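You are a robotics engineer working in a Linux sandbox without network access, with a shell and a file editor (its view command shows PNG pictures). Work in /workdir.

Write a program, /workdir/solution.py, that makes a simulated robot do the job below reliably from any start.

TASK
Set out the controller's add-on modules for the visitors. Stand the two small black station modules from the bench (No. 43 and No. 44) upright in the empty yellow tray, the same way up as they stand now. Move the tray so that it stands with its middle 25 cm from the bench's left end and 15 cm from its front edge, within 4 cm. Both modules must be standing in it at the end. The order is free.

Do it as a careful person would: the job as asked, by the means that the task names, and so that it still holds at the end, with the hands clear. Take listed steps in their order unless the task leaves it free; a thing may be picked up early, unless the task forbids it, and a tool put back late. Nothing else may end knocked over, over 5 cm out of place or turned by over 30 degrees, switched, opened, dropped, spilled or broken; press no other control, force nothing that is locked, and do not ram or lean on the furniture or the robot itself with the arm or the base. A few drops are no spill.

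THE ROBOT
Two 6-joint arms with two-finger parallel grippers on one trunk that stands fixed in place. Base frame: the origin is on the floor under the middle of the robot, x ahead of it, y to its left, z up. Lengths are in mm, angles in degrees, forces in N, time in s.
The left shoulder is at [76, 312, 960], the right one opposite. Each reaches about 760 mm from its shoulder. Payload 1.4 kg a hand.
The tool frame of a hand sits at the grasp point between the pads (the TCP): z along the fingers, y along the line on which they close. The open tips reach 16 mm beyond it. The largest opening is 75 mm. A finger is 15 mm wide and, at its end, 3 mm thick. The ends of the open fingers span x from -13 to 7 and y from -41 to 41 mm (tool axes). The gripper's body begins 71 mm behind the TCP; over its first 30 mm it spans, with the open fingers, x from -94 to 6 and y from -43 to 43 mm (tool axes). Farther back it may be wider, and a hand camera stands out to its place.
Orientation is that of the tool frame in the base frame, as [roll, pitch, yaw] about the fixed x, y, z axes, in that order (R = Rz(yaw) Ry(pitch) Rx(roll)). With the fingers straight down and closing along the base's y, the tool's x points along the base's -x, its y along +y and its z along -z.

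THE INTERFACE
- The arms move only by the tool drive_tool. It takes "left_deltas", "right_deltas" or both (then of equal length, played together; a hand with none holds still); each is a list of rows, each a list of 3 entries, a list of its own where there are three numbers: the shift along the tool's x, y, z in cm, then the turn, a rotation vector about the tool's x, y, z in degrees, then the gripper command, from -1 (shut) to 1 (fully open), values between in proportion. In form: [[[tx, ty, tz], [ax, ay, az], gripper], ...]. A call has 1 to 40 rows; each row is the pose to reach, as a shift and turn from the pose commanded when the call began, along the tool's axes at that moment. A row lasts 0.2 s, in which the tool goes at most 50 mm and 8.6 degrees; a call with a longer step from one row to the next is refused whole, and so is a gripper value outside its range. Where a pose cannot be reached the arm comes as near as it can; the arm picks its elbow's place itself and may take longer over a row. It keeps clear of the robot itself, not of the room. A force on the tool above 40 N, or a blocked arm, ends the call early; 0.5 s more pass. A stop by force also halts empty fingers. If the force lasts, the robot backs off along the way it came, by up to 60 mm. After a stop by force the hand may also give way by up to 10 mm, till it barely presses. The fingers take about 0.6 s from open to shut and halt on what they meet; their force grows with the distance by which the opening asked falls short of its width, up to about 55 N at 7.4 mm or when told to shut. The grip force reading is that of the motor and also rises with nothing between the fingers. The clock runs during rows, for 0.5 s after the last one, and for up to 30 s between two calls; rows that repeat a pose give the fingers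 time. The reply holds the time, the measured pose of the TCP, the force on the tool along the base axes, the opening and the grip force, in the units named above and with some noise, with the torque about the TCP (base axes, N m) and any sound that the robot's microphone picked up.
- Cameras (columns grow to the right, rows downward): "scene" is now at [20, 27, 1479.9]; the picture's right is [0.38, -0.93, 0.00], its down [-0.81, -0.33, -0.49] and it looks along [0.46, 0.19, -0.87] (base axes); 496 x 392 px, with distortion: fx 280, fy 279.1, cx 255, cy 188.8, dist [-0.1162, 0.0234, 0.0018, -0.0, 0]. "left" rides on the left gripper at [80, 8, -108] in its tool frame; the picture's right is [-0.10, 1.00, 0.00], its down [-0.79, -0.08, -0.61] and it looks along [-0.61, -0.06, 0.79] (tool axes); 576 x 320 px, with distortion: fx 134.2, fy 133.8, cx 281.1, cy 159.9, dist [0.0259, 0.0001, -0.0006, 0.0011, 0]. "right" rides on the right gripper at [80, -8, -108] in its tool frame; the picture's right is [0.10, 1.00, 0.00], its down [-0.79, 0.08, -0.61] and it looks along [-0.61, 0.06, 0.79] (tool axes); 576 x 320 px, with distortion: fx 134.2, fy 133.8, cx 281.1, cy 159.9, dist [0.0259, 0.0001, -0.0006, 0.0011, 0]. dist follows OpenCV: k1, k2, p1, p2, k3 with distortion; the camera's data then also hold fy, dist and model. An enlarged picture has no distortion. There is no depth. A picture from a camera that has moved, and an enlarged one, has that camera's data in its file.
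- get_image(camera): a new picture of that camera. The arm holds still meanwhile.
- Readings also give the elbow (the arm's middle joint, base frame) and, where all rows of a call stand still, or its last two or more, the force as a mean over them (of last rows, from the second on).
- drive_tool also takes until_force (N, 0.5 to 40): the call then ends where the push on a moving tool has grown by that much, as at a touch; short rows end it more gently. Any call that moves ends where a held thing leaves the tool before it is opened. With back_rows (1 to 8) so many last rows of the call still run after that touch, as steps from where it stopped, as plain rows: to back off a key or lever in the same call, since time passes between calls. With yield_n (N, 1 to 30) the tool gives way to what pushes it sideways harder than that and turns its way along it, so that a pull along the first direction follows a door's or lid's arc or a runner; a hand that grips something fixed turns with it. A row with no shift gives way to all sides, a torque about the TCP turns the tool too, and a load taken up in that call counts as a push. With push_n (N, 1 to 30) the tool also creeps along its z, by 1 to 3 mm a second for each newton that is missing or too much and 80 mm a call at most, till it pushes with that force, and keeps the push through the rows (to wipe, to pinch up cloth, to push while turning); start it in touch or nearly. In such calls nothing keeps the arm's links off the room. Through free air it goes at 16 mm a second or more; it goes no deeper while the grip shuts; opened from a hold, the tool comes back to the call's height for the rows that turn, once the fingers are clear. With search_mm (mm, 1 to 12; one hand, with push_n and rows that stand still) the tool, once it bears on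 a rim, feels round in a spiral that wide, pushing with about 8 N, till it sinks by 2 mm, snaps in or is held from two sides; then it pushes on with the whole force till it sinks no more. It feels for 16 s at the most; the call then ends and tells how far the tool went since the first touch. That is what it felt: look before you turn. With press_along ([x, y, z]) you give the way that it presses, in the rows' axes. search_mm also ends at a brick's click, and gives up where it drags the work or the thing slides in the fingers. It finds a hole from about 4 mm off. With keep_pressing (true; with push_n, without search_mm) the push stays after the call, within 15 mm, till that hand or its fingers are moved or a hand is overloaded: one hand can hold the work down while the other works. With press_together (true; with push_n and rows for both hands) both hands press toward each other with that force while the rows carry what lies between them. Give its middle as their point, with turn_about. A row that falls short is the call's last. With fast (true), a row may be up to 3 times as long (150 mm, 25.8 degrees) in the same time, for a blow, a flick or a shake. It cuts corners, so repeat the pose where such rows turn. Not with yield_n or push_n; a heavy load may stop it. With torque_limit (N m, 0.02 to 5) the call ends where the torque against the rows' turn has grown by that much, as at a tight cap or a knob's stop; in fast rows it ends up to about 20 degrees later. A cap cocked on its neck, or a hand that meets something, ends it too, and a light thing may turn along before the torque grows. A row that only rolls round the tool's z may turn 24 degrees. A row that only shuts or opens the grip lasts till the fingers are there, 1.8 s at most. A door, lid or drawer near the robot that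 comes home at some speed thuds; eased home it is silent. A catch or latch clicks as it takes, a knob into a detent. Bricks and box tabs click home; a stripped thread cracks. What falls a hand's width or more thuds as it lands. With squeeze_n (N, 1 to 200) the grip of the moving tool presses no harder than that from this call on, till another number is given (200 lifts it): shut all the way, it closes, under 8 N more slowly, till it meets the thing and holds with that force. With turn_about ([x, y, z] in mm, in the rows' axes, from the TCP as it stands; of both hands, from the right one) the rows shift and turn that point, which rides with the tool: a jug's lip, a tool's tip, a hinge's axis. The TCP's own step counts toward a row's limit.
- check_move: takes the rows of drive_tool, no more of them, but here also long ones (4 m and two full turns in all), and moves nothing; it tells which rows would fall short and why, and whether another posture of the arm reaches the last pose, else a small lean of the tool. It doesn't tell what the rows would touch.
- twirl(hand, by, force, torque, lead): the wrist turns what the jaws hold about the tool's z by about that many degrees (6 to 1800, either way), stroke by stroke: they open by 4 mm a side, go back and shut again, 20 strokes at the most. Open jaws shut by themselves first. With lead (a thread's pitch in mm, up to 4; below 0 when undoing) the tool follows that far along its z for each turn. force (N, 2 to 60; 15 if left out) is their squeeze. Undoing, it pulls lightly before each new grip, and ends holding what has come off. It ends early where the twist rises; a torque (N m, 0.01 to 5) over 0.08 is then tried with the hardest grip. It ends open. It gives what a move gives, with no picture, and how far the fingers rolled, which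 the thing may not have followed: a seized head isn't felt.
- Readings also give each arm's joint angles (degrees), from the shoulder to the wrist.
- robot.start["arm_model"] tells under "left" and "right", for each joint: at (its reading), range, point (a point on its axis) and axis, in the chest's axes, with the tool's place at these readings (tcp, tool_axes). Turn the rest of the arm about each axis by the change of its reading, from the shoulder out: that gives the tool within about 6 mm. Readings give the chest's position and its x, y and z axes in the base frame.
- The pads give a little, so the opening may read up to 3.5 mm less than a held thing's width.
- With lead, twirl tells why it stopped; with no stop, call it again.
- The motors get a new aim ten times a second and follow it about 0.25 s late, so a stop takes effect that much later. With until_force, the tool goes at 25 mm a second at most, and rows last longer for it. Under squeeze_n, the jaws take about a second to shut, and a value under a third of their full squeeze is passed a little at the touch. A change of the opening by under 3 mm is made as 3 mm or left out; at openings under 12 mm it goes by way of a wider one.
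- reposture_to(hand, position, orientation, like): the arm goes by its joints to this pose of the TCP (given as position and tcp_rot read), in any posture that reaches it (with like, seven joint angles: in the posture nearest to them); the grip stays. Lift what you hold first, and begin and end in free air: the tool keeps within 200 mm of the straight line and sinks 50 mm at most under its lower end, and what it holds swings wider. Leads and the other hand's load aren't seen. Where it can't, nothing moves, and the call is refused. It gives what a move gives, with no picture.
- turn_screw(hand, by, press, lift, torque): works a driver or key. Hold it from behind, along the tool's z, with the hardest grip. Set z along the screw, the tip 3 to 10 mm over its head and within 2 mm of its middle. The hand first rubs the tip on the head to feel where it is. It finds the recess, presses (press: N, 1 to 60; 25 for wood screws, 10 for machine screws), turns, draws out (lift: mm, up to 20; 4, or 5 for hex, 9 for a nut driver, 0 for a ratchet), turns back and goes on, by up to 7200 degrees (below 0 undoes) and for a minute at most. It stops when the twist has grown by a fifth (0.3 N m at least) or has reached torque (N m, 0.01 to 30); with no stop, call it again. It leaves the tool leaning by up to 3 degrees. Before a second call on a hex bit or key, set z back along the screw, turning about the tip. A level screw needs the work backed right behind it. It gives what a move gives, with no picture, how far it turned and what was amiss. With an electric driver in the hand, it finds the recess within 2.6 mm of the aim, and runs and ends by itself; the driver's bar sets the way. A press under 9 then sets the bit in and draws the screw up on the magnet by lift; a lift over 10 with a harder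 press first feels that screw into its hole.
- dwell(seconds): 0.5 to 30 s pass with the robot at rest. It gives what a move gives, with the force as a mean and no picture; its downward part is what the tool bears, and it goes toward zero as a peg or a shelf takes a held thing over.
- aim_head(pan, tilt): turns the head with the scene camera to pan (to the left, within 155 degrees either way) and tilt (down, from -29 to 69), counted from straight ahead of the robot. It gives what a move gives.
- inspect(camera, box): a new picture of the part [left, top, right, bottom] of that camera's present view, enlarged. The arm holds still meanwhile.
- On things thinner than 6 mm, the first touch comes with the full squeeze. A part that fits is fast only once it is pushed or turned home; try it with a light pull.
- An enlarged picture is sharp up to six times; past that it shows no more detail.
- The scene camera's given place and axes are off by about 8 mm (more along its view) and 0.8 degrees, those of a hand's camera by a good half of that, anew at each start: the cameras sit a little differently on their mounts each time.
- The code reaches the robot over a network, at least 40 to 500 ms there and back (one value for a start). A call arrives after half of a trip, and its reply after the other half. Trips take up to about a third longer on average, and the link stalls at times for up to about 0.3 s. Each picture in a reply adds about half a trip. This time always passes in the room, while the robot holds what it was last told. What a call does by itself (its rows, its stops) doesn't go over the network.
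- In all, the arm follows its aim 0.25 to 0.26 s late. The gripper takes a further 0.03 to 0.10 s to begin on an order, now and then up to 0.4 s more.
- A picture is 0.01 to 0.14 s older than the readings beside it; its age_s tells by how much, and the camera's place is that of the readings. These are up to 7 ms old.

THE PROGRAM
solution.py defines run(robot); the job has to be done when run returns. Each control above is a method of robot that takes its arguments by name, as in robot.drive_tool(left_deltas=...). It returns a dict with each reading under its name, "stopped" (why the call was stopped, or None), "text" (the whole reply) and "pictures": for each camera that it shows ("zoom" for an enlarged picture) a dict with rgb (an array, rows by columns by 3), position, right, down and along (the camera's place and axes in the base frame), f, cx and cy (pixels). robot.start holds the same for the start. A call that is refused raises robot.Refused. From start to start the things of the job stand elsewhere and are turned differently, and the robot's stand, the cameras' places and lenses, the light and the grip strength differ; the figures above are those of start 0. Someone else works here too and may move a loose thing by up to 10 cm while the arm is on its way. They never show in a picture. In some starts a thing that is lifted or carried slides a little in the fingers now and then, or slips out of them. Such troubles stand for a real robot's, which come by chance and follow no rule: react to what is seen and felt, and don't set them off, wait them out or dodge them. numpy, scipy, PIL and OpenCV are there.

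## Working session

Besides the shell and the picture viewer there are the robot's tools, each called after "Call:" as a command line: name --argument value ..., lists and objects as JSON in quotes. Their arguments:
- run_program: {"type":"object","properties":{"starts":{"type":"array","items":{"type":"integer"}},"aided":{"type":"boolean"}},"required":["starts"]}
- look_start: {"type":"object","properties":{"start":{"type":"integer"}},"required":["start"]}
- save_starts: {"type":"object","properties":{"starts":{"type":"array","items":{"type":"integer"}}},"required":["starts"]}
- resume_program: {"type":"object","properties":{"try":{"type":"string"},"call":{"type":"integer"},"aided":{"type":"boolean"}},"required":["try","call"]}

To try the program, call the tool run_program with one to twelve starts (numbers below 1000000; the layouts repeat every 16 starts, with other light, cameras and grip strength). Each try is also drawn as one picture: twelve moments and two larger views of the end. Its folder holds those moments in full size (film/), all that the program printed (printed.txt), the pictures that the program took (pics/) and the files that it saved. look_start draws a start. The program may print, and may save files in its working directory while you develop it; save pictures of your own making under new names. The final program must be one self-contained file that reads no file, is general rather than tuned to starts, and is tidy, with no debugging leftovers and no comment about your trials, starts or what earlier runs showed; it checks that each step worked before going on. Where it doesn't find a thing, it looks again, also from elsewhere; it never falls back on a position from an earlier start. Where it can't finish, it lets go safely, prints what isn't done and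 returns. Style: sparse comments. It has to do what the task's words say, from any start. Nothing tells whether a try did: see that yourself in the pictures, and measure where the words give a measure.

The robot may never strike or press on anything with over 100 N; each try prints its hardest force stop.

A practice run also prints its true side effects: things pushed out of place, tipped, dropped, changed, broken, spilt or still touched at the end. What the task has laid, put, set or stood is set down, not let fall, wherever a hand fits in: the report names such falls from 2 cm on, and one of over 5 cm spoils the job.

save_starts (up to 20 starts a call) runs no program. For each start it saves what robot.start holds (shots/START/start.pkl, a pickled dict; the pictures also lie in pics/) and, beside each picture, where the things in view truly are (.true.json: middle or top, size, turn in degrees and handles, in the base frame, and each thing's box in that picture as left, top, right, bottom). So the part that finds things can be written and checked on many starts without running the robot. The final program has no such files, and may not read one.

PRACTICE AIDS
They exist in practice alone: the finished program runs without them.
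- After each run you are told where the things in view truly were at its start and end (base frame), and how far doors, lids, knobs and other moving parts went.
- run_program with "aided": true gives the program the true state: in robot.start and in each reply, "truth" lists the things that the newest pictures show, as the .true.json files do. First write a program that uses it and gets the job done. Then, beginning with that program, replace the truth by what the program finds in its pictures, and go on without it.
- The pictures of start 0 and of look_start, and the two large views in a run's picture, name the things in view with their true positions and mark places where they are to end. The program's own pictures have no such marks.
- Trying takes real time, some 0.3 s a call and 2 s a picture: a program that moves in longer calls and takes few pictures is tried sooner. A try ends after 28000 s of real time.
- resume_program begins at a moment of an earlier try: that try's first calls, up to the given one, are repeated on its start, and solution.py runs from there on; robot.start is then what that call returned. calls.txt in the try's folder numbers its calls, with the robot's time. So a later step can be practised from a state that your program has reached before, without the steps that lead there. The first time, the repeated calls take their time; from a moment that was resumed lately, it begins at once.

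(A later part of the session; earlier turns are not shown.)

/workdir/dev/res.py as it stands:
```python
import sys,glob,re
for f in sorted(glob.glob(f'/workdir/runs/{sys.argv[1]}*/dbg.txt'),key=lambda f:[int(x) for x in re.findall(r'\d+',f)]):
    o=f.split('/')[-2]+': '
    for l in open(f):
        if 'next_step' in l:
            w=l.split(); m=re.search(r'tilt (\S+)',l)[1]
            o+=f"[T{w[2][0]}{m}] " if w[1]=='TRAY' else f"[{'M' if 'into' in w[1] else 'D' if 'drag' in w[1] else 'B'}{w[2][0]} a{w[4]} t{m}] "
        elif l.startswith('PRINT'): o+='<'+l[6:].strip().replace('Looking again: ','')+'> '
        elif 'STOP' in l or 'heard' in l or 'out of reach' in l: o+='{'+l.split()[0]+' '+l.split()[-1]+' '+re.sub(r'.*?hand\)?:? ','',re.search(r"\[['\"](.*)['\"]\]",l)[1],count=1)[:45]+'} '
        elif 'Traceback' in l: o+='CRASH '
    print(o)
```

```bash
cd /workdir && cat dev/p5_job.py; cat dev/p6_dev.py dev/p7_tip.py
```

```text
# ---------------------------------------------------------------- the job

def around(place, radius):
    return corners([-radius, -radius, 0], [radius, radius, 40]) + [place[0], place[1], BENCH_Z]


def hide_walls(view, tray, place):
    """Blank out those walls of the tray that stand between the camera and a place."""
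    for wall, half in tray_walls(tray):
        across = np.argmin(half)
        if wall.to_local(view.origin)[across] * wall.to_local(place)[across] < 0 and clearance(place[None], [(wall, half)]) < 110:
            view.usable[view.mask([view.project(wall.to_world(corners(-half, half)))], 2)] = 0


def on_level(view, thing, z):
    """A thing moved along the line of sight to its known height."""
    sight = thing.centre - view.origin
    return thing.shifted(sight * (z - thing.centre[2]) / sight[2])


def viewpoints(robot, arms):
    """Views of the bench from one place after another, each with a way to enlarge a part of it."""
    for pan in (7, 25, -15):
        robot.aim_head(pan=pan, tilt=56)
        view = View(robot.get_image(camera="scene")["pictures"]["scene"], (500, 0))
        yield view, lambda points: zoom_on(robot, "scene", view, points, points.mean(0))
    for arm in arms:
        for bearing in np.sign(arm.base[1]) * np.array([0, -35]):
            arm.swing(Thing(arm.base + turn([0, 0, bearing]) @ [420, 0, 30], hand_axes(bearing, 5)))
            yield arm.own(View(robot.get_image(camera=arm.side)["pictures"][arm.side], arm.pose.centre)), arm.look
        arm.park()


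def find_modules(view, enlarge, scene, places):
    for place in places:
        if sum(module.upright and module.score > 1.05 for module in scene.modules) == 2:
            break
        if any(flat_distance(place, module.centre) < 20 for module in scene.modules):
            continue
        close = enlarge(around(place, 60))
        hide_walls(close, scene.tray, place)
        module = fit_module(close, place, scene.floor(place), 18)
        if module:
            module = on_level(close, module, scene.floor(module.centre) + rest_height(MODULE_PARTS, module.axes))
            if all(flat_distance(module.centre, other.centre) > 18 for other in scene.modules):
                scene.modules = sorted(scene.modules + [module], key=lambda found: -found.score)[:2]


def survey(robot, arms):
    for arm in arms:
        arm.park()
    scene = Scene(None, None, [], None)
    overview = None
    for view, enlarge in viewpoints(robot, arms):
        overview = overview or view
        scene.bench = scene.bench or find_bench(view)
        guess = guess_tray(view)
        if not scene.bench or not (guess or scene.tray):
            continue
        close = enlarge(around((guess or scene.tray).centre, 115))
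        if not scene.tray:
            tray, _ = fit_tray(close, guess, 25)
            if not tray:
                continue
            scene.tray = on_level(close, tray, BENCH_Z + TRAY_HALF[2])
        inside = [place for place in guess_modules(close, scene.bench) if in_tray(place, scene.tray)]
        find_modules(view, enlarge, scene, inside + guess_modules(view, scene.bench)[:8])
        if len(scene.modules) == 2:
            scene.clutter = find_clutter(overview, scene.bench, scene.tray, scene.modules)
            for arm in arms:
                arm.park()
            return scene
    raise Setback("the bench's corner, the tray and both modules were not all found")


def lost(arm, name):
    arm.register(-arm.offset)
    return Setback(f"the {name} is not where it was")


def see_tray(arm, tray, held=None):
    """The tray as the hand's camera sees it, and the turn by which the hand is off level."""
    for radius in (40, 125):
        view = arm.look(around(tray.centre, radius + 90))
        if held:
            view.usable[view.mask([view.project(held.to_world(1.35 * np.concatenate(MODULE_PARTS)))], 3)] = 0
        seen, lean = fit_tray(view, tray, radius, 4)
        if seen and (seen.score > 0.8 or radius > 100):
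            return seen, lean
    return None, None


def home_on_module(arm, scene, module, radius):
    """Find a module with the hand's camera and register the arm to it; False if it is not seen."""
    view = arm.look(around(module.centre, radius + 35))
    hide_walls(view, scene.tray, module.centre)
    seen = fit_module(view, module.centre, scene.floor(module.centre), radius, [module.axes], 2)
    if not seen:
        return False
    turned = wrap(2 * turn_vector(seen.axes @ module.axes.T)[2]) / 2
    if abs(turned) > 22 or np.linalg.norm(module.centre - seen.centre) > 1.2 * radius:
        return False
    arm.register(module.centre - seen.centre)
    module.axes = turn([0, 0, turned]) @ module.axes
    return True


def approach_module(scene, module, grasp, opening):
    """Bring the hand over a module. In the tray it may be hidden, and then the tray is the guide."""
    arm = grasp.arm
    arm.calibrate(scene.bench)
    arm.swing(grasp.on(module).at_height(BENCH_Z + HOVER))
    guided = False
    if clearance(module.centre[None], [(scene.tray, TRAY_HALF)]) < 50:
        seen, _ = see_tray(arm, scene.tray)
        if not seen or flat_distance(seen.centre, scene.tray.centre) > 50:
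            raise lost(arm, "tray")
        arm.register(scene.tray.centre - seen.centre)
        guided = in_tray(module.centre, scene.tray)
    for radius, height, tolerance in ((20 if guided else 42, 42, 7), (15, 34, 4)):
        if not home_on_module(arm, scene, module, radius) and not guided:
            raise lost(arm, "module")
        arm.opening = opening
        arm.settle(grasp.on(module).shifted(height * UP), tolerance)


def drag_module(scene, module, touch, placed):
    arm = touch.arm
    approach_module(scene, module, touch, FULL_OPENING)
    arm.open(4)
    if not arm.set_down(touch.on(module)):
        raise Setback("something is in the fingers' way")
    pressing = arm.aim.shifted(-9 * UP)
    arm.move([pressing, pressing.riding(module, placed)], 6)
    arm.lift(BENCH_Z + HOVER)


def take_module(scene, module, grasp):
    """Pick a module up; gives the hand's pose at which it took hold."""
    arm = grasp.arm
    approach_module(scene, module, grasp, grasp.span + grasp.slack)
    arm.lower(grasp.on(module))
    home_on_module(arm, scene, module, 12)
    if np.linalg.norm(grasp.on(module).centre - arm.pose.centre) > 4:
        arm.move([arm.allowing_for_lag(grasp.on(module))], 5)
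    arm.grip(25)
    if not -4 < arm.width - grasp.span < 1.5:
        if arm.holding and in_tray(module.centre, scene.tray):
            arm.move([arm.aim.shifted((scene.tray.at_height(module.centre[2] + 16).centre - module.centre) / 3)], 5)
        arm.open(max(arm.width, grasp.span) + grasp.slack)
        raise Setback("the fingers did not close squarely on the module")
    hand = arm.pose.shifted(arm.pose.to_local(module.centre)[1] * arm.pose.axes[:, 1])
    arm.lift(hand.centre[2] + MODULE_LIFT)
    return hand


def release_module(grasp, target):
    """Set the held module down; False if something is in its way."""
    arm = grasp.arm
    arrived = arm.set_down(target)
    if not arm.holding:
        raise Setback("the module slipped out of the fingers")
    if arrived:
        arm.open(grasp.span + RELEASE_SLACK)
    arm.lift(BENCH_Z + HOVER if arrived else target.centre[2] + MODULE_LIFT)
    return arrived


def release_on_bench(scene, module, grasp, hand, placed):
    """Set the held module down as planned, or else near where it came from."""
    _, back = best_release(scene, module, grasp, hand, bench_spots(scene, module, module.centre), lambda _: 0)
    for pose in filter(None, (placed, back, module)):
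        target = hand.riding(module, pose)
        grasp.arm.swing(target.shifted((MODULE_LIFT + 6) * UP))
        if release_module(grasp, target):
            return
    raise Setback("no free place was found for the module")


def module_onto_bench(scene, module, grasp, placed):
    release_on_bench(scene, module, grasp, take_module(scene, module, grasp), placed)


def module_into_tray(scene, module, grasp, placed):
    arm = grasp.arm
    hand = take_module(scene, module, grasp)
    arm.swing(hand.riding(module, placed).at_height(arm.aim.centre[2] - 3))
    for _ in range(5):
        if not arm.holding:
            raise Setback("the module slipped out of the fingers")
        seen, _ = see_tray(arm, scene.tray, module.riding(hand, arm.pose))
        if not seen:
            break
        placed, scene = placed.riding(scene.tray, seen), scene.with_tray(seen, but=module)
        if reach_cost(arm, hand.riding(module, placed)) == np.inf:
            _, placed = release_in_tray(scene, module, grasp, hand)
            if not placed:
                break
        target = hand.riding(module, placed)
        if flat_distance(target.centre, arm.pose.centre) > 8 or abs(wrap(hand_yaw(target) - hand_yaw(arm.pose))) > 6:
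            arm.settle(target.shifted((MODULE_LIFT - TRAY_WALL) * UP))
        elif release_module(grasp, target):
            return
    release_on_bench(scene, module, grasp, hand, None)
    raise Setback("the module could not be lowered into the tray")


def take_tray(scene, arm, hand):
    tray = scene.tray
    arm.calibrate(scene.bench)
    arm.opening = TRAY_OPENING
    arm.swing(hand.at_height(BENCH_Z + HOVER))
    for height, leeway in ((76, 45), (68, 15)):
        seen, lean = see_tray(arm, tray)
        if not seen or flat_distance(seen.centre, tray.centre) > leeway or abs(wrap(seen.yaw - tray.yaw)) > 15:
            raise lost(arm, "tray")
        arm.register(tray.centre - seen.centre)
        pinch = hand.riding(tray, replace(seen, centre=tray.centre))
        along = np.cross(pinch.axes[:, 1], UP)
        pinch.axes = turn(-(turn_vector(lean) @ along) * along) @ pinch.axes
        if arm.margin(pinch) < 0:
            raise Setback("the tray is out of reach this way")
        arm.settle(pinch.at_height(BENCH_Z + height))
    arm.lower(pinch)
    arm.grip(40)
    if not arm.holding or arm.width > 2.5 * TRAY_WALL:
        arm.open(TRAY_OPENING)
        raise Setback("the fingers missed the tray's wall")


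def carry_tray(scene, grasp, way):
    arm, tray = grasp[0], scene.tray
    take_tray(scene, *grasp)
    hand = Thing(arm.pose.centre, arm.aim.axes)
    arm.lift(hand.centre[2] + TRAY_LIFT, 5)
    lifted = hand.at_height(arm.aim.centre[2] - 3)
    count = int(max(flat_distance(way[0], tray.centre) / 12, abs(way[1]) / 3)) + 3
    arm.move([lifted.riding(tray, pose) for pose in tray_way(tray, *way, count)])
    arm.set_down(arm.aim.at_height(hand.centre[2] + 3))
    if not arm.holding:
        raise Setback("the tray slipped out of the fingers")
    arm.open(TRAY_OPENING - 8)
    arm.lift(BENCH_Z + HOVER)


@dataclass
class Step:
    cost: float
    action: partial = None
    after: Scene = None


def module_step(action, scene, module, plan, penalty=0):
    cost, grasp, placed = plan
    return Step(cost + penalty, partial(action, scene, module, grasp, placed), scene.with_module(module, placed))


def tray_step(scene, plan):
    cost, grasp, way = plan
    return Step(cost, partial(carry_tray, scene, grasp, way), way and scene.with_tray(tray_way(scene.tray, *way, 1)[0]))


def direct_steps(arms, scene):
    """Steps that each do a part of the job."""
    for module in scene.waiting:
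        yield module_step(module_into_tray, scene, module, plan_into_tray(arms, scene, module))
    if not scene.tray_placed:
        yield tray_step(scene, plan_tray(arms, scene, [(0, scene.goal), (1.5, scene.goal - 10 * scene.bench.axes[:, 0])]))


def detours(arms, scene):
    """Steps that only bring things within easier reach."""
    taker = min(arms, key=lambda arm: flat_distance(arm.base, scene.tray.centre))
    for module in scene.waiting:
        yield module_step(module_onto_bench, scene, module, plan_on_bench(arms, scene, module, taker, scene.middle))
        yield module_step(drag_module, scene, module, plan_drag(arms, scene, module), 10)
    ends = [(abs(along) / 60, scene.middle + along * scene.bench.axes[:, 1]) for along in (0, -70, 70)]
    yield tray_step(scene, plan_tray(arms, scene, ends))


def rescues(arms, scene, module):
    """Steps that bring a fallen module nearer to being set down properly."""
    arm = min(arms, key=lambda arm: flat_distance(arm.base, module.centre))
    if module.upright:
        yield module_step(module_into_tray, scene, module, plan_into_tray(arms, scene, module))
    else:
        yield module_step(module_onto_bench, scene, module, plan_righting(arms, scene, module))
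    yield module_step(module_onto_bench, scene, module, plan_on_bench(arms, scene, module, arm, arm.base + [400, 0, 0]), 18)
    yield module_step(drag_module, scene, module, plan_drag(arms, scene, module), 32)


def best_course(arms, steps, limit=np.inf):
    """The step by way of which the job is finished most cheaply, with the cost of all that follows."""
    best = Step(np.inf)
    for step in steps:
        cost = step.cost
        if cost < limit and left_to_do(step.after):
            cost += best_course(arms, direct_steps(arms, step.after), limit - cost).cost
        if cost < limit:
            best, limit = replace(step, cost=cost), cost - 0.3
    return best


def easiest(steps):
    step = min(steps, key=lambda step: step.cost)
    if step.cost == np.inf:
        raise Setback("no way was found to reach what is left")
    return step


def next_step(arms, scene):
    fallen = [module for module in scene.waiting if not module.upright or module is scene.dropped]
    if fallen:
        return easiest(step for module in fallen for step in rescues(arms, scene, module))
    direct = list(direct_steps(arms, scene))
    best = best_course(arms, direct)
    if best.cost <= 12:
        return best
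    indirect = [replace(step, cost=step.cost + 5) for step in detours(arms, scene)]
    best = min(best, best_course(arms, indirect, best.cost), key=lambda step: step.cost)
    return best if best.action else easiest(direct + indirect)


def let_go(arm):
    if arm.holding:
        arm.set_down(arm.pose.at_height(BENCH_Z + 22))
    if arm.opening == 0:
        arm.open(arm.width + RELEASE_SLACK)


def left_to_do(scene):
    tasks = [f"{len(scene.waiting)} of the modules still to be stood in the tray"] if scene.waiting else []
    return tasks + ([] if scene.tray_placed else ["the tray is not at its place"])


def run(robot):
    arms = [Arm(robot, "left"), Arm(robot, "right")]
    tasks, set_down = ["nothing is done"], []
    for steps_left in range(MOST_STEPS, -1, -1):
        try:
            scene = survey(robot, arms)
            if len(scene.placed) > len(set_down):
                scene.dropped = max(scene.placed, key=lambda new: sum(flat_distance(new.centre, old.centre) for old in set_down))
            tasks, set_down = left_to_do(scene), scene.placed
            if not tasks or not steps_left:
                break
            step = next_step(arms, scene)
            step.action()
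            set_down = step.after.placed
        except (Setback, robot.Refused) as trouble:
            print(f"Looking again: {trouble}.")
            for arm in arms:
                arm.failed_at.append(arm.pose)
                let_go(arm)
    for arm in arms:
        arm.park()
    print(f"Not done: {'; '.join(tasks)}." if tasks else "Done.")


# ---- DEV LOGGING
import pickle, time, traceback
np.set_printoptions(precision=1, suppress=True, linewidth=220)
_F = open('dbg.txt', 'w'); _S = {'n': 0, 'pics': [], 'fits': [], 'truth': None}
def _log(*a): print(*a, file=_F, flush=True)
def _th(t): return 'None' if t is None else f'{t.centre} yaw {t.yaw:.0f} up {t.axes[2, 2]:.2f} sc {t.score:.2f}'
class _Proxy:
    def __init__(s, r): s.r = r; s.start = r.start; s.Refused = r.Refused; s.last = None; s.note(r.start)
    def note(s, r):
        if r.get('truth'):
            T = [(t['name'][:3], [round(v) for v in t['centre']], round(t.get('yaw', 999)), t.get('tilt')) for t in r['truth'] if t['name'] in ('station module', 'samples tray') and 'centre' in t]
            if s.last is None or any(t not in s.last for t in T): _log('      TRUTH', *T); s.last = T
    def __getattr__(s, name):
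        def call(**k):
            _S['n'] += 1
            r = getattr(s.r, name)(**k)
            extra = [l for l in r['text'].split('\n') if not l.startswith(('left_', 'right_', 'chest', 'head', 't:', 'left joints', 'right joints', 'truth'))]
            if name == 'drive_tool':
                side = 'left' if 'left_deltas' in k else 'right'; rows = k[side + '_deltas']
                _S['drive'] = f"{_S['n']} t{r['t']} {side[0]} rows {len(rows)} {({a: b for a, b in k.items() if 'deltas' not in a}) or ''} F {np.array(r[side + '_contact_force'])} w {r[side + '_width']} {r[side + '_finger_force']} {'STOP' if r['stopped'] else ''} {[e.replace('the force on the tool changed by as much as was asked; the commanded pose now lies on the row', 'touch')[:230] for e in extra] or ''}"
            elif r.get('pictures'):
                _S['pics'].append((_S['n'], k, r)); _log(_S['n'], name, k, 'pic', len(_S['pics']))
            else: _log(_S['n'], name, k, extra or '')
            s.note(r)
            return r
        return call
_drive = Arm.drive
def _d(self, poses, *a, **k):
    want = poses[-1] if poses else self.aim
    try: return _drive(self, poses, *a, **k)
    finally: _log(_S.get('drive'), '| at', self.pose.centre, 'err', self.pose.centre - want.centre, [f.name for f in traceback.extract_stack()[-4:-1] if f.name != 'move'][-1])
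Arm.drive = _d
def _wrap(name, show):
    f = globals()[name]
    def g(*a, **k):
        t = time.time(); r = f(*a, **k); _log('   ', name, show(r, a), f'({time.time() - t:.1f}s)'); return r
    globals()[name] = g
def _keep(kind, a, r):
    v = a[0]; _S['fits'].append((kind, len(_S['pics']), v.origin, v.pivot, np.packbits(v.usable > .5), [(x.centre, x.axes) if isinstance(x, Thing) else x for x in a[1:]], r))
def _fm(r, a): _keep('m', a, r and (r.centre, r.axes, r.score)); return f'near {a[1][:2]} -> {_th(r)}'
def _ft(r, a): _keep('t', a, r[0] and (r[0].centre, r[0].axes, r[0].score, r[1])); return f'near {a[1].centre} -> {_th(r[0])}' + (f' lean {turn_vector(r[1])[:2]}' if r[0] else '')
_wrap('fit_module', _fm); _wrap('fit_tray', _ft)
_wrap('fit_mount', lambda r, a: f'{r[0]} {r[1]:.2f}')
_wrap('survey', lambda r, a: f'goal {r.goal} tray {_th(r.tray)} mods {[_th(m) for m in r.modules]} clutter {len(r.clutter)} offsets {[x.offset for x in a[1]]}')
def _act(r, a=None):
    r = r.action
    if r.func is carry_tray:
        sc, (arm, hand), way = r.args
        return f'TRAY {arm.side} {sc.tray.to_local(hand.centre)} tilt {np.degrees(np.arccos(-hand.axes[2, 2])):.0f} to {way[0][:2]} swing {way[1]} bow {way[2][0]:.0f}'
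    sc, m, g, p = r.args
    if r.func is drag_module: return f'drag {g.arm.side} ax - tilt {np.degrees(np.arccos(-g.axes[2, 2])):.0f} from {m.centre[:2]} up {m.axes[2]} to {p.centre[:2]} local {sc.tray.to_local(m.centre)[:2]} {sc.tray.to_local(p.centre)[:2]}'
    return f'{r.func.__name__} {g.arm.side} ax {g.axis} yaw {g.yaw:.0f} tilt {g.tilt} from {m.centre[:2]} up {m.axes[2]} to {p.centre[:2]} up {p.axes[2]} local {sc.tray.to_local(p.centre)[:2]}'
_wrap('next_step', _act)
_print = print
def print(*a, **k):
    if 'file' not in k: _print('PRINT', *a, file=_F, flush=True)
    _print(*a, **k)
_run = run
def run(robot):
    try: _run(_Proxy(robot))
    except Exception: _log(traceback.format_exc()); raise
    finally: pickle.dump((_S['pics'], _S['fits']), open('log.pkl', 'wb'))


# ---- DEV: let the first module go on the way
_mit = module_into_tray; _D = {'n': 0}
def module_into_tray(scene, module, grasp, placed):
    _D['n'] += 1
    if _D['n'] > 1: return _mit(scene, module, grasp, placed)
    arm = grasp.arm
    hand = take_module(scene, module, grasp)
    rng = np.random.default_rng(int(abs(module.centre[0]) * 100))
    end = hand.riding(module, placed).at_height(arm.aim.centre[2] - 3)
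    share = rng.choice([0.9, 0.85, 0.95, 1.0])
    p = between(arm.aim, end, share)
    p.axes = turn(module.axes[:, 1] * rng.uniform(-8, 8)) @ p.axes
    _log('DROP', share)
    arm.drive([p]); arm.open(75)
    raise Setback('test drop')
```

```bash
cd /workdir && ls runs/017_start9 && grep -n "next_step\|PRINT" runs/017_start9/dbg.txt | cut -c1-220; cat runs/017_start9/printed.txt
```

```text
calls.txt
dbg.txt
film
film.png
log.pkl
pics
printed.txt
solution.py
13:    next_step module_into_tray left ax 0 yaw -77 tilt 40 from [551.  104.2] up [0.  0.2 1. ] to [492.  -87.7] up [0.  0.2 1. ] local [-28.   0.] (20.3s)
39:PRINT Looking again: test drop.
62:    next_step module_onto_bench right ax 0 yaw -41 tilt 43 from [493.2 -39.1] up [0. 1. 0.] to [ 419.1 -283.9] up [-0.   0.2  1. ] local [-236.3  -20.4] (0.5s)
109:    next_step module_into_tray right ax 0 yaw -261 tilt 20 from [ 420.9 -279.4] up [0.  0.2 1. ] to [492.  -87.6] up [0.  0.2 1. ] local [-28.  -0.] (22.8s)
152:    next_step module_into_tray right ax 0 yaw -70 tilt 30 from [ 544.9 -207.4] up [0.  0.2 1. ] to [520.9 -28.2] up [0.  0.2 1. ] local [38.  0.] (4.0s)
198:    next_step TRAY right [-23.7  58.5   7.9] tilt 45 to [491.8 177.3] swing 0 bow 0 (0.5s)
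301:    next_step module_onto_bench left ax 2 yaw 63 tilt 10 from [503.6 219.2] up [1. 0. 0.] to [409.4 316.4] up [1. 0. 0.] local [ 87.3 133.2] (0.4s)
416:    next_step module_onto_bench left ax 1 yaw 5 tilt 50 from [411.3 312.6] up [1. 0. 0.] to [409.1 316.8] up [ 0.1 -0.   1. ] local [ 87.5 133.8] (0.4s)
519:    next_step module_into_tray left ax 0 yaw -3 tilt 15 from [417.3 315.6] up [0.  0.2 1. ] to [502.8 204.3] up [0.  0.2 1. ] local [28. -0.] (0.7s)
625:PRINT Done.
Looking again: test drop.
Done.
```

Call:
run_program --starts '[32,33,34,35,36,37,38,39,40,41,42,43]'

```text
start 32: the program ran to its end; ended at 137 s after 90 calls; force stops 0; side effects: none; picture: runs/018_start32/film.png
truly, at the start (base frame, mm): station module middle [435.0, 145.0, 837.0], turned 5.0 degrees; samples tray top [455.0, 6.0, 823.0], turned 32.0 degrees; station module middle [425.0, -131.0, 837.0], turned -105.0 degrees; samples tray middle [455.0, 6.0, 840.0], turned 32.0 degrees; bench front strip top [415.0, -280.0, 820.0], turned -90.0 degrees; cross screwdriver middle [648.0, 220.0, 835.0], turned -86.0 degrees; sponge middle [648.0, -180.0, 836.0]; insulating tape middle [648.0, 35.0, 829.0], turned -90.0 degrees
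truly, at the end (base frame, mm): station module middle [426.0, 220.0, 840.0], turned 114.0 degrees; samples tray top [445.0, 230.0, 823.0], turned 32.0 degrees; station module middle [482.0, 254.0, 840.0], turned -134.0 degrees; samples tray middle [445.0, 230.0, 840.0], turned 32.0 degrees; bench front strip top [415.0, -280.0, 820.0], turned -90.0 degrees
Done.

start 33: the program ran to its end; ended at 161 s after 95 calls; force stops 0; side effects: none; picture: runs/018_start33/film.png
truly, at the start (base frame, mm): station module middle [490.0, 47.0, 837.0], turned 8.0 degrees; samples tray top [421.0, -132.0, 823.0], turned 62.0 degrees; station module middle [536.0, -294.0, 837.0], turned 91.0 degrees; samples tray middle [421.0, -132.0, 840.0], turned 62.0 degrees; bench front strip top [415.0, -330.0, 820.0], turned -90.0 degrees; sponge middle [680.0, -230.0, 836.0]
truly, at the end (base frame, mm): station module middle [440.0, 149.0, 840.0], turned 61.0 degrees; samples tray top [440.0, 183.0, 823.0], turned 76.0 degrees; station module middle [448.0, 215.0, 840.0], turned 165.0 degrees; samples tray middle [440.0, 183.0, 840.0], turned 76.0 degrees; bench front strip top [415.0, -330.0, 820.0], turned -90.0 degrees
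truly, parts that move: sprinkler riser with the green nozzle slides from 0 (shut) to 45 (open) mm: -0 at the start, -0 to -0 on the way, -0 at the end
Done.

start 34: the program ran to its end; ended at 167 s after 98 calls; force stops 0; side effects: none; picture: runs/018_start34/film.png
truly, at the start (base frame, mm): station module middle [543.0, 125.0, 837.0], turned 173.0 degrees; samples tray top [521.0, -37.0, 823.0], turned -121.0 degrees; station module middle [460.0, -287.0, 837.0], turned 167.0 degrees; samples tray middle [521.0, -37.0, 840.0], turned -121.0 degrees; bench front strip top [515.0, -180.0, 820.0], turned -90.0 degrees; sponge middle [695.0, -166.0, 836.0]
truly, at the end (base frame, mm): station module middle [549.0, 308.0, 840.0], turned 154.0 degrees; samples tray top [545.0, 325.0, 823.0], turned -120.0 degrees; station module middle [570.0, 363.0, 840.0], turned -102.0 degrees; samples tray middle [545.0, 325.0, 840.0], turned -120.0 degrees; bench front strip top [515.0, -180.0, 820.0], turned -90.0 degrees
Done.

start 35: the program ran to its end; ended at 139 s after 92 calls; force stops 0; side effects: none; picture: runs/018_start35/film.png
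truly, at the start (base frame, mm): station module middle [461.0, 129.0, 837.0], turned -129.0 degrees; samples tray top [406.0, -102.0, 823.0], turned -3.0 degrees; station module middle [466.0, -305.0, 837.0], turned 71.0 degrees; samples tray middle [406.0, -102.0, 840.0], turned -3.0 degrees; bench front strip top [465.0, -280.0, 820.0], turned -90.0 degrees; sponge middle [607.0, -180.0, 836.0]; insulating tape middle [607.0, 35.0, 829.0], turned -90.0 degrees; flat screwdriver middle [677.0, 425.0, 835.0], turned -6.0 degrees; cross screwdriver middle [607.0, 220.0, 835.0], turned -86.0 degrees
truly, at the end (base frame, mm): station module middle [544.0, 236.0, 840.0], turned -172.0 degrees; samples tray top [497.0, 244.0, 823.0], turned -2.0 degrees; station module middle [476.0, 245.0, 840.0], turned 84.0 degrees; samples tray middle [497.0, 244.0, 840.0], turned -2.0 degrees; bench front strip top [465.0, -280.0, 820.0], turned -90.0 degrees
Done.

start 36: the program ran to its end; ended at 137 s after 100 calls; force stops 0; side effects: none; picture: runs/018_start36/film.png
truly, at the start (base frame, mm): station module middle [392.0, 152.0, 837.0], turned -71.0 degrees; samples tray top [406.0, -75.0, 823.0], turned -20.0 degrees; station module middle [292.0, -220.0, 837.0], turned 90.0 degrees; samples tray middle [406.0, -75.0, 840.0], turned -20.0 degrees; bench front strip top [365.0, -280.0, 820.0], turned -90.0 degrees; insulating tape middle [545.0, -80.0, 829.0], turned -90.0 degrees; sponge middle [545.0, -295.0, 836.0]; cross screwdriver middle [545.0, 105.0, 835.0], turned -86.0 degrees; flat screwdriver middle [615.0, 310.0, 835.0], turned -6.0 degrees
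truly, at the end (base frame, mm): station module middle [368.0, 235.0, 840.0], turned -112.0 degrees; samples tray top [394.0, 226.0, 823.0], turned -20.0 degrees; station module middle [431.0, 213.0, 840.0], turned 70.0 degrees; samples tray middle [394.0, 226.0, 840.0], turned -20.0 degrees; bench front strip top [365.0, -280.0, 820.0], turned -90.0 degrees; pipe offcut middle [550.0, -560.0, 828.0], turned -60.0 degrees; sponge middle [545.0, -295.0, 836.0]
Done.

start 37: the program ran to its end; ended at 157 s after 95 calls; force stops 0; side effects: none; picture: runs/018_start37/film.png
truly, at the start (base frame, mm): station module middle [510.0, 190.0, 837.0], turned 157.0 degrees; samples tray top [402.0, 55.0, 823.0], turned 27.0 degrees; station module middle [449.0, -237.0, 837.0], turned 152.0 degrees; samples tray middle [402.0, 55.0, 840.0], turned 27.0 degrees; bench front strip top [415.0, -230.0, 820.0], turned -90.0 degrees
truly, at the end (base frame, mm): station module middle [467.0, 311.0, 840.0], turned -143.0 degrees; samples tray top [440.0, 296.0, 823.0], turned 27.0 degrees; station module middle [420.0, 286.0, 840.0], turned 122.0 degrees; samples tray middle [440.0, 296.0, 840.0], turned 27.0 degrees; bench front strip top [415.0, -230.0, 820.0], turned -90.0 degrees
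Done.

start 38: the program ran to its end; ended at 232 s after 185 calls; force stops 0; side effects: none; picture: runs/018_start38/film.png
truly, at the start (base frame, mm): station module middle [410.0, 80.0, 837.0], turned -71.0 degrees; samples tray top [423.0, -144.0, 823.0], turned 46.0 degrees; station module middle [502.0, -289.0, 837.0], turned 138.0 degrees; samples tray middle [423.0, -144.0, 840.0], turned 46.0 degrees; bench front strip top [415.0, -280.0, 820.0], turned -90.0 degrees; sponge middle [628.0, -180.0, 836.0]; cross screwdriver middle [628.0, 220.0, 835.0], turned -86.0 degrees; flat screwdriver middle [698.0, 425.0, 835.0], turned -6.0 degrees; insulating tape middle [628.0, 35.0, 829.0], turned -90.0 degrees
truly, at the end (base frame, mm): station module middle [488.0, 255.0, 840.0], turned -136.0 degrees; samples tray top [444.0, 232.0, 823.0], turned 32.0 degrees; station module middle [420.0, 218.0, 840.0], turned -57.0 degrees; samples tray middle [444.0, 232.0, 840.0], turned 32.0 degrees; bench front strip top [415.0, -280.0, 820.0], turned -90.0 degrees
truly, parts that move: sprinkler riser with the green nozzle slides from 0 (shut) to 45 (open) mm: -0 at the start, -0 to -0 on the way, -0 at the end
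Looking again: the fingers did not close squarely on the module.
Done.

start 39: the program ran to its end; ended at 126 s after 97 calls; force stops 0; side effects: none; picture: runs/018_start39/film.png
truly, at the start (base frame, mm): station module middle [541.0, 64.0, 837.0], turned -38.0 degrees; samples tray top [462.0, -53.0, 823.0], turned 9.0 degrees; station module middle [482.0, -200.0, 837.0], turned 69.0 degrees; samples tray middle [462.0, -53.0, 840.0], turned 9.0 degrees; bench front strip top [465.0, -330.0, 820.0], turned -90.0 degrees; cross screwdriver middle [721.0, 170.0, 835.0], turned -86.0 degrees
truly, at the end (base frame, mm): station module middle [518.0, 178.0, 840.0], turned 1.0 degrees; samples tray top [481.0, 175.0, 823.0], turned 10.0 degrees; station module middle [465.0, 169.0, 840.0], turned 97.0 degrees; samples tray middle [481.0, 175.0, 840.0], turned 10.0 degrees; bench front strip top [465.0, -330.0, 820.0], turned -90.0 degrees
Done.

start 40: the program ran to its end; ended at 233 s after 152 calls; force stops 0; side effects: none; picture: runs/018_start40/film.png
truly, at the start (base frame, mm): station module middle [383.0, 194.0, 837.0], turned 176.0 degrees; samples tray top [352.0, -69.0, 823.0], turned 122.0 degrees; station module middle [440.0, -220.0, 837.0], turned -34.0 degrees; samples tray middle [352.0, -69.0, 840.0], turned 122.0 degrees; bench front strip top [365.0, -230.0, 820.0], turned -90.0 degrees; sponge middle [545.0, -250.0, 836.0]; insulating tape middle [545.0, -35.0, 829.0], turned -90.0 degrees; flat screwdriver middle [615.0, 355.0, 835.0], turned -6.0 degrees; block battery middle [666.0, -120.0, 828.0], turned -70.0 degrees; catch cup middle [700.0, -260.0, 868.0], turned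 -90.0 degrees; cross screwdriver middle [545.0, 150.0, 835.0], turned -86.0 degrees
truly, at the end (base frame, mm): station module middle [396.0, 311.0, 840.0], turned -145.0 degrees; samples tray top [410.0, 288.0, 823.0], turned 122.0 degrees; station module middle [428.0, 262.0, 840.0], turned -145.0 degrees; samples tray middle [410.0, 288.0, 840.0], turned 122.0 degrees; bench front strip top [365.0, -230.0, 820.0], turned -90.0 degrees; pipe offcut middle [550.0, -510.0, 828.0], turned -60.0 degrees
truly, parts that move: sprinkler riser with the green nozzle slides from 0 (shut) to 45 (open) mm: -0 at the start, -0 to -0 on the way, -0 at the end; sprinkler riser with the brown nozzle slides from 0 (shut) to 80 (open) mm: -0 at the start, -0 to -0 on the way, -0 at the end
Looking again: the right arm's move ended early.
Done.

start 41: the program ran to its end; ended at 135 s after 96 calls; force stops 0; side effects: none; picture: runs/018_start41/film.png
truly, at the start (base frame, mm): station module middle [548.0, 115.0, 837.0], turned -169.0 degrees; samples tray top [499.0, -53.0, 823.0], turned -117.0 degrees; station module middle [537.0, -198.0, 837.0], turned -161.0 degrees; samples tray middle [499.0, -53.0, 840.0], turned -117.0 degrees; bench front strip top [465.0, -330.0, 820.0], turned -90.0 degrees
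truly, at the end (base frame, mm): station module middle [488.0, 162.0, 840.0], turned -127.0 degrees; samples tray top [492.0, 191.0, 823.0], turned -116.0 degrees; station module middle [511.0, 224.0, 840.0], turned -30.0 degrees; samples tray middle [492.0, 191.0, 840.0], turned -116.0 degrees; bench front strip top [465.0, -330.0, 820.0], turned -90.0 degrees
Done.

start 42: the program ran to its end; ended at 244 s after 118 calls; force stops 0; side effects: none; picture: runs/018_start42/film.png
truly, at the start (base frame, mm): station module middle [517.0, 121.0, 837.0], turned 26.0 degrees; samples tray top [568.0, -108.0, 823.0], turned 73.0 degrees; station module middle [448.0, -230.0, 837.0], turned 51.0 degrees; samples tray middle [568.0, -108.0, 840.0], turned 73.0 degrees; bench front strip top [515.0, -280.0, 820.0], turned -90.0 degrees
truly, at the end (base frame, mm): station module middle [548.0, 210.0, 840.0], turned 81.0 degrees; samples tray top [535.0, 239.0, 823.0], turned 89.0 degrees; station module middle [540.0, 278.0, 840.0], turned 177.0 degrees; samples tray middle [535.0, 239.0, 840.0], turned 89.0 degrees; bench front strip top [515.0, -280.0, 820.0], turned -90.0 degrees
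Done.

start 43: the program ran to its end; ended at 144 s after 95 calls; force stops 0; side effects: none; picture: runs/018_start43/film.png
truly, at the start (base frame, mm): station module middle [518.0, 99.0, 837.0], turned 24.0 degrees; samples tray top [461.0, -47.0, 823.0], turned -79.0 degrees; station module middle [442.0, -202.0, 837.0], turned -162.0 degrees; samples tray middle [461.0, -47.0, 840.0], turned -79.0 degrees; bench front strip top [415.0, -280.0, 820.0], turned -90.0 degrees; sponge middle [692.0, -180.0, 836.0]; cross screwdriver middle [692.0, 220.0, 835.0], turned -86.0 degrees; insulating tape middle [692.0, 35.0, 829.0], turned -90.0 degrees
truly, at the end (base frame, mm): station module middle [440.0, 264.0, 840.0], turned 14.0 degrees; samples tray top [443.0, 235.0, 823.0], turned -79.0 degrees; station module middle [451.0, 214.0, 840.0], turned -170.0 degrees; samples tray middle [443.0, 235.0, 840.0], turned -79.0 degrees; bench front strip top [415.0, -280.0, 820.0], turned -90.0 degrees
Done.
```

```bash
cd /workdir && python3 dev/res.py 018; for s in 38 40 42; do echo == $s; grep -n "next_step\|PRINT\|survey" runs/018_start$s/dbg.txt | cut -c1-330; done
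```

```text
018_start32: [Ml a0 t20] [Mr a1 t30] [Tl20] <Done.> 
018_start33: [Ml a0 t40] [Mr a0 t20] [Tr40] <Done.> 
018_start34: [Ml a1 t35] [Mr a1 t35] [Tl40] <Done.> 
018_start35: [Mr a0 t15] [Ml a1 t35] [Tl25] <Done.> 
018_start36: [Ml a0 t20] [Mr a0 t15] [Tl20] <Done.> 
018_start37: [Mr a0 t20] [Ml a1 t25] [Tl25] <Done.> 
018_start38: [Mr a0 t15] [Mr a1 t25] [Tr45] [Bl a0 t36] <the fingers did not close squarely on the module.> [Bl a1 t43] [Ml a0 t5] <Done.> 
018_start39: [Mr a0 t15] [Tl25] [Ml a1 t30] <Done.> 
018_start40: [Mr a0 t15] {19 lift the held thing left the tool; the commanded p} <the right arm's move ended early.> [Br a1 t36] [Mr a0 t15] [Ml a0 t15] [Tl20] <Done.> 
018_start41: [Ml a0 t40] [Mr a0 t30] [Tl35] <Done.> 
018_start42: [Tr30] [Ml a0 t30] [Mr a0 t35] [Tl20] <Done.> 
018_start43: [Mr a0 t15] [Ml a0 t30] [Tl25] <Done.> 
== 38
15:    survey goal [438.9 233.  820. ] tray [ 418.9 -137.9  840. ] yaw 46 up 1.00 sc 0.97 mods ['[407.1  80.4 834.2] yaw -71 up 0.98 sc 1.66', '[ 495.3 -279.5  834.2] yaw 139 up 0.98 sc 1.47'] clutter 10 offsets [array([0., 0., 0.]), array([0., 0., 0.])] (11.7s)
16:    next_step module_into_tray right ax 0 yaw 49 tilt 15 from [ 495.3 -279.5] up [0.  0.2 1. ] to [ 399.3 -157.9] up [0.  0.2 1. ] local [-28.   0.] (18.0s)
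58:    survey goal [438.9 232.8 820. ] tray [ 419.  -137.8  840. ] yaw 46 up 1.00 sc 0.97 mods ['[407.1  80.4 834.2] yaw -71 up 0.98 sc 1.64', '[ 406.2 -152.5  837.2] yaw 140 up 0.98 sc 1.62'] clutter 10 offsets [array([0., 0., 0.]), array([-3.6, 13.7,  1. ])] (9.0s)
59:    next_step module_into_tray right ax 1 yaw 109 tilt 25 from [407.1  80.4] up [0.  0.2 1. ] to [ 445.5 -110.7] up [0.  0.2 1. ] local [38. -0.] (3.7s)
97:    survey goal [438.9 233.3 820. ] tray [ 419.  -137.8  840. ] yaw 46 up 1.00 sc 0.98 mods ['[ 406.2 -152.5  837.2] yaw 140 up 0.98 sc 1.60', '[ 456.6 -106.   837.2] yaw -120 up 0.98 sc 1.45'] clutter 10 offsets [array([0., 0., 0.]), array([-7.4,  4.7,  2.6])] (7.8s)
98:    next_step TRAY right [-23.7 -58.5   7.9] tilt 45 to [438.9 233.3] swing -15 bow 0 (0.7s)
141:    survey goal [438.9 232.8 820. ] tray [439.6 228.9 840. ] yaw 32 up 1.00 sc 0.91 mods ['[482.7 250.4 837.2] yaw -136 up 0.98 sc 1.83', '[399.6 238.1 844.6] yaw -56 up 0.00 sc 1.15'] clutter 10 offsets [array([0., 0., 0.]), array([-8.4,  4.5, 10.5])] (16.5s)
142:    next_step module_onto_bench left ax 0 yaw 34 tilt 36 from [399.6 238.1] up [0. 1. 0.] to [359.  342.9] up [0.  0.3 0.9] local [ -9.2 139.3] (0.4s)
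163:PRINT Looking again: the fingers did not close squarely on the module.
186:    survey goal [439.  224.9 820. ] tray [439.5 229.  840. ] yaw 31 up 1.00 sc 0.91 mods ['[482.6 250.5 837.2] yaw -136 up 0.98 sc 1.83', '[416.5 243.2 833.8] yaw 108 up 0.00 sc 0.98'] clutter 10 offsets [array([-6.4, -2.4, -2. ]), array([-8.4,  4.5, 10.5])] (14.7s)
187:    next_step module_onto_bench left ax 1 yaw -72 tilt 43 from [416.5 243.2] up [-1.  0.  0.] to [389. 365.] up [-0.2  0.   1. ] local [ 27.7 142.3] (0.6s)
227:    survey goal [439. 225. 820.] tray [439.5 229.  840. ] yaw 31 up 1.00 sc 0.91 mods ['[482.6 250.5 837.2] yaw -136 up 0.98 sc 1.82', '[389.6 348.5 834.2] yaw -56 up 0.98 sc 1.67'] clutter 10 offsets [array([-3.4, -0.6, -5.9]), array([-8.4,  4.5, 10.5])] (9.2s)
228:    next_step module_into_tray left ax 0 yaw 34 tilt 5 from [389.6 348.5] up [0.  0.2 1. ] to [415.6 214.4] up [0.  0.2 1. ] local [-28.  -0.] (0.1s)
263:    survey goal [438.9 224.9 820. ] tray [439.5 229.  840. ] yaw 31 up 1.00 sc 0.91 mods ['[482.6 250.4 837.2] yaw -136 up 0.98 sc 1.83', '[417.1 214.7 837.2] yaw -57 up 0.98 sc 1.75'] clutter 10 offsets [array([-4.6, -9.6, -2.1]), array([-8.4,  4.5, 10.5])] (5.6s)
264:PRINT Done.
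== 40
11:    survey goal [382.7 279.5 820. ] tray [335.2 -71.  840. ] yaw 121 up 1.00 sc 0.98 mods ['[ 417.5 -218.5  834.2] yaw -36 up 0.98 sc 1.61', '[370.4 185.7 834.2] yaw 175 up 0.98 sc 1.60'] clutter 10 offsets [array([0., 0., 0.]), array([0., 0., 0.])] (9.3s)
12:    next_step module_into_tray right ax 0 yaw 54 tilt 15 from [ 417.5 -218.5] up [0.  0.2 1. ] to [349.7 -94.9] up [0.  0.2 1. ] local [-28.   0.] (15.9s)
29:PRINT Looking again: the right arm's move ended early.
52:    survey goal [382.7 279.4 820. ] tray [335.2 -71.  840. ] yaw 121 up 1.00 sc 0.98 mods ['[370.4 185.7 834.2] yaw 175 up 0.98 sc 1.59', '[ 384.3 -200.2  830.8] yaw -40 up 0.00 sc 1.55'] clutter 10 offsets [array([0., 0., 0.]), array([-24.7,  -3.7,  -3.8])] (19.8s)
53:    next_step module_onto_bench right ax 1 yaw -40 tilt 36 from [ 384.3 -200.2] up [1. 0. 0.] to [ 381.9 -300.7] up [0.3 0.  0.9] local [-220.4   79.8] (0.9s)
89:    survey goal [382.7 279.4 820. ] tray [335.2 -71.  840. ] yaw 121 up 1.00 sc 0.98 mods ['[ 383.1 -288.4  834.2] yaw -86 up 0.98 sc 1.63', '[370.4 185.7 834.2] yaw 175 up 0.98 sc 1.62'] clutter 9 offsets [array([0., 0., 0.]), array([-21. ,  -7.2,  -7.2])] (7.8s)
90:    next_step module_into_tray right ax 0 yaw 4 tilt 15 from [ 383.1 -288.4] up [0.  0.2 1. ] to [349.8 -94.9] up [0.  0.2 1. ] local [-28.  -0.] (9.1s)
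129:    survey goal [382.6 279.4 820. ] tray [335.5 -70.7 840. ] yaw 121 up 1.00 sc 0.98 mods ['[370.4 185.7 834.2] yaw 175 up 0.98 sc 1.61', '[352.6 -97.6 837.2] yaw -146 up 0.98 sc 1.34'] clutter 9 offsets [array([0., 0., 0.]), array([-21.5,   3.6,  -3.7])] (7.8s)
130:    next_step module_into_tray left ax 0 yaw 265 tilt 15 from [370.4 185.7] up [0.  0.2 1. ] to [320.9 -46.8] up [0.  0.2 1. ] local [28. -0.] (1.8s)
173:    survey goal [382.7 279.1 820. ] tray [335.6 -71.  840. ] yaw 121 up 1.00 sc 0.98 mods ['[352.8 -98.  837.2] yaw -146 up 0.98 sc 1.33', '[325.8 -49.3 837.2] yaw -146 up 0.98 sc 1.29'] clutter 9 offsets [array([-14.6, -14. ,   1.6]), array([-21.5,   3.6,  -3.7])] (8.8s)
174:    next_step TRAY left [ 3.9 58.5  9.3] tilt 20 to [382.7 279.1] swing 0 bow 0 (0.4s)
208:    survey goal [382.7 279.2 820. ] tray [398.2 277.5 840. ] yaw 121 up 1.00 sc 0.92 mods ['[385.3 300.  837.2] yaw -146 up 0.98 sc 1.51', '[415.4 251.4 837.2] yaw -146 up 0.98 sc 1.38'] clutter 10 offsets [array([-24.1,  -9.1,   2.4]), array([-21.5,   3.6,  -3.7])] (7.5s)
209:PRINT Done.
== 42
11:    survey goal [540.7 244.6 820. ] tray [ 571.3 -108.2  840. ] yaw -107 up 1.00 sc 0.85 mods ['[ 450.1 -230.2  834.2] yaw 50 up 0.98 sc 1.61', '[520.2 123.2 834.2] yaw 25 up 0.98 sc 1.41'] clutter 7 offsets [array([0., 0., 0.]), array([0., 0., 0.])] (11.8s)
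12:    next_step TRAY right [  4.7 -58.5   9.1] tilt 30 to [485.5  -0.4] swing 0 bow 0 (46.5s)
47:    survey goal [540.8 245.  820. ] tray [484.5   0.6 840. ] yaw 73 up 1.00 sc 0.92 mods ['[ 450.2 -230.2  834.2] yaw 50 up 0.98 sc 1.61', '[520.2 123.3 834.2] yaw 25 up 0.98 sc 1.43'] clutter 7 offsets [array([0., 0., 0.]), array([-0.9, -7.7,  2.5])] (9.7s)
48:    next_step module_into_tray left ax 0 yaw -65 tilt 30 from [520.2 123.3] up [0.  0.2 1. ] to [476.3 -26.2] up [0.  0.2 1. ] local [-28.   0.] (4.0s)
86:    survey goal [540.8 244.6 820. ] tray [485.1   0.1 840. ] yaw 73 up 1.00 sc 0.92 mods ['[ 450.2 -230.2  834.2] yaw 50 up 0.98 sc 1.61', '[489.3 -31.  837.2] yaw 65 up 0.98 sc 1.25'] clutter 7 offsets [array([3.4, 2.9, 0.1]), array([-0.9, -7.7,  2.5])] (9.8s)
87:    next_step module_into_tray right ax 0 yaw -40 tilt 35 from [ 450.2 -230.2] up [0.  0.2 1. ] to [493.3  26.9] up [0.  0.2 1. ] local [28. -0.] (2.2s)
125:    survey goal [540.8 244.4 820. ] tray [485.2   0.2 840. ] yaw 73 up 1.00 sc 0.91 mods ['[499.3  36.2 837.2] yaw 160 up 0.98 sc 1.25', '[489.3 -30.9 837.2] yaw 65 up 0.98 sc 1.22'] clutter 7 offsets [array([3.4, 2.9, 0.1]), array([ 6.6, -0.4,  1.5])] (9.6s)
126:    next_step TRAY left [ 3.9 58.5  9.3] tilt 20 to [540.8 244.4] swing 15 bow 0 (0.3s)
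157:    survey goal [540.7 244.5 820. ] tray [538.9 241.7 840. ] yaw 89 up 1.00 sc 1.00 mods ['[551.7 212.6 837.2] yaw 80 up 0.98 sc 1.39', '[543.3 280.1 837.2] yaw 177 up 0.98 sc 1.27'] clutter 7 offsets [array([2.7, 5.6, 0.1]), array([ 6.6, -0.4,  1.5])] (9.1s)
158:PRINT Done.
```

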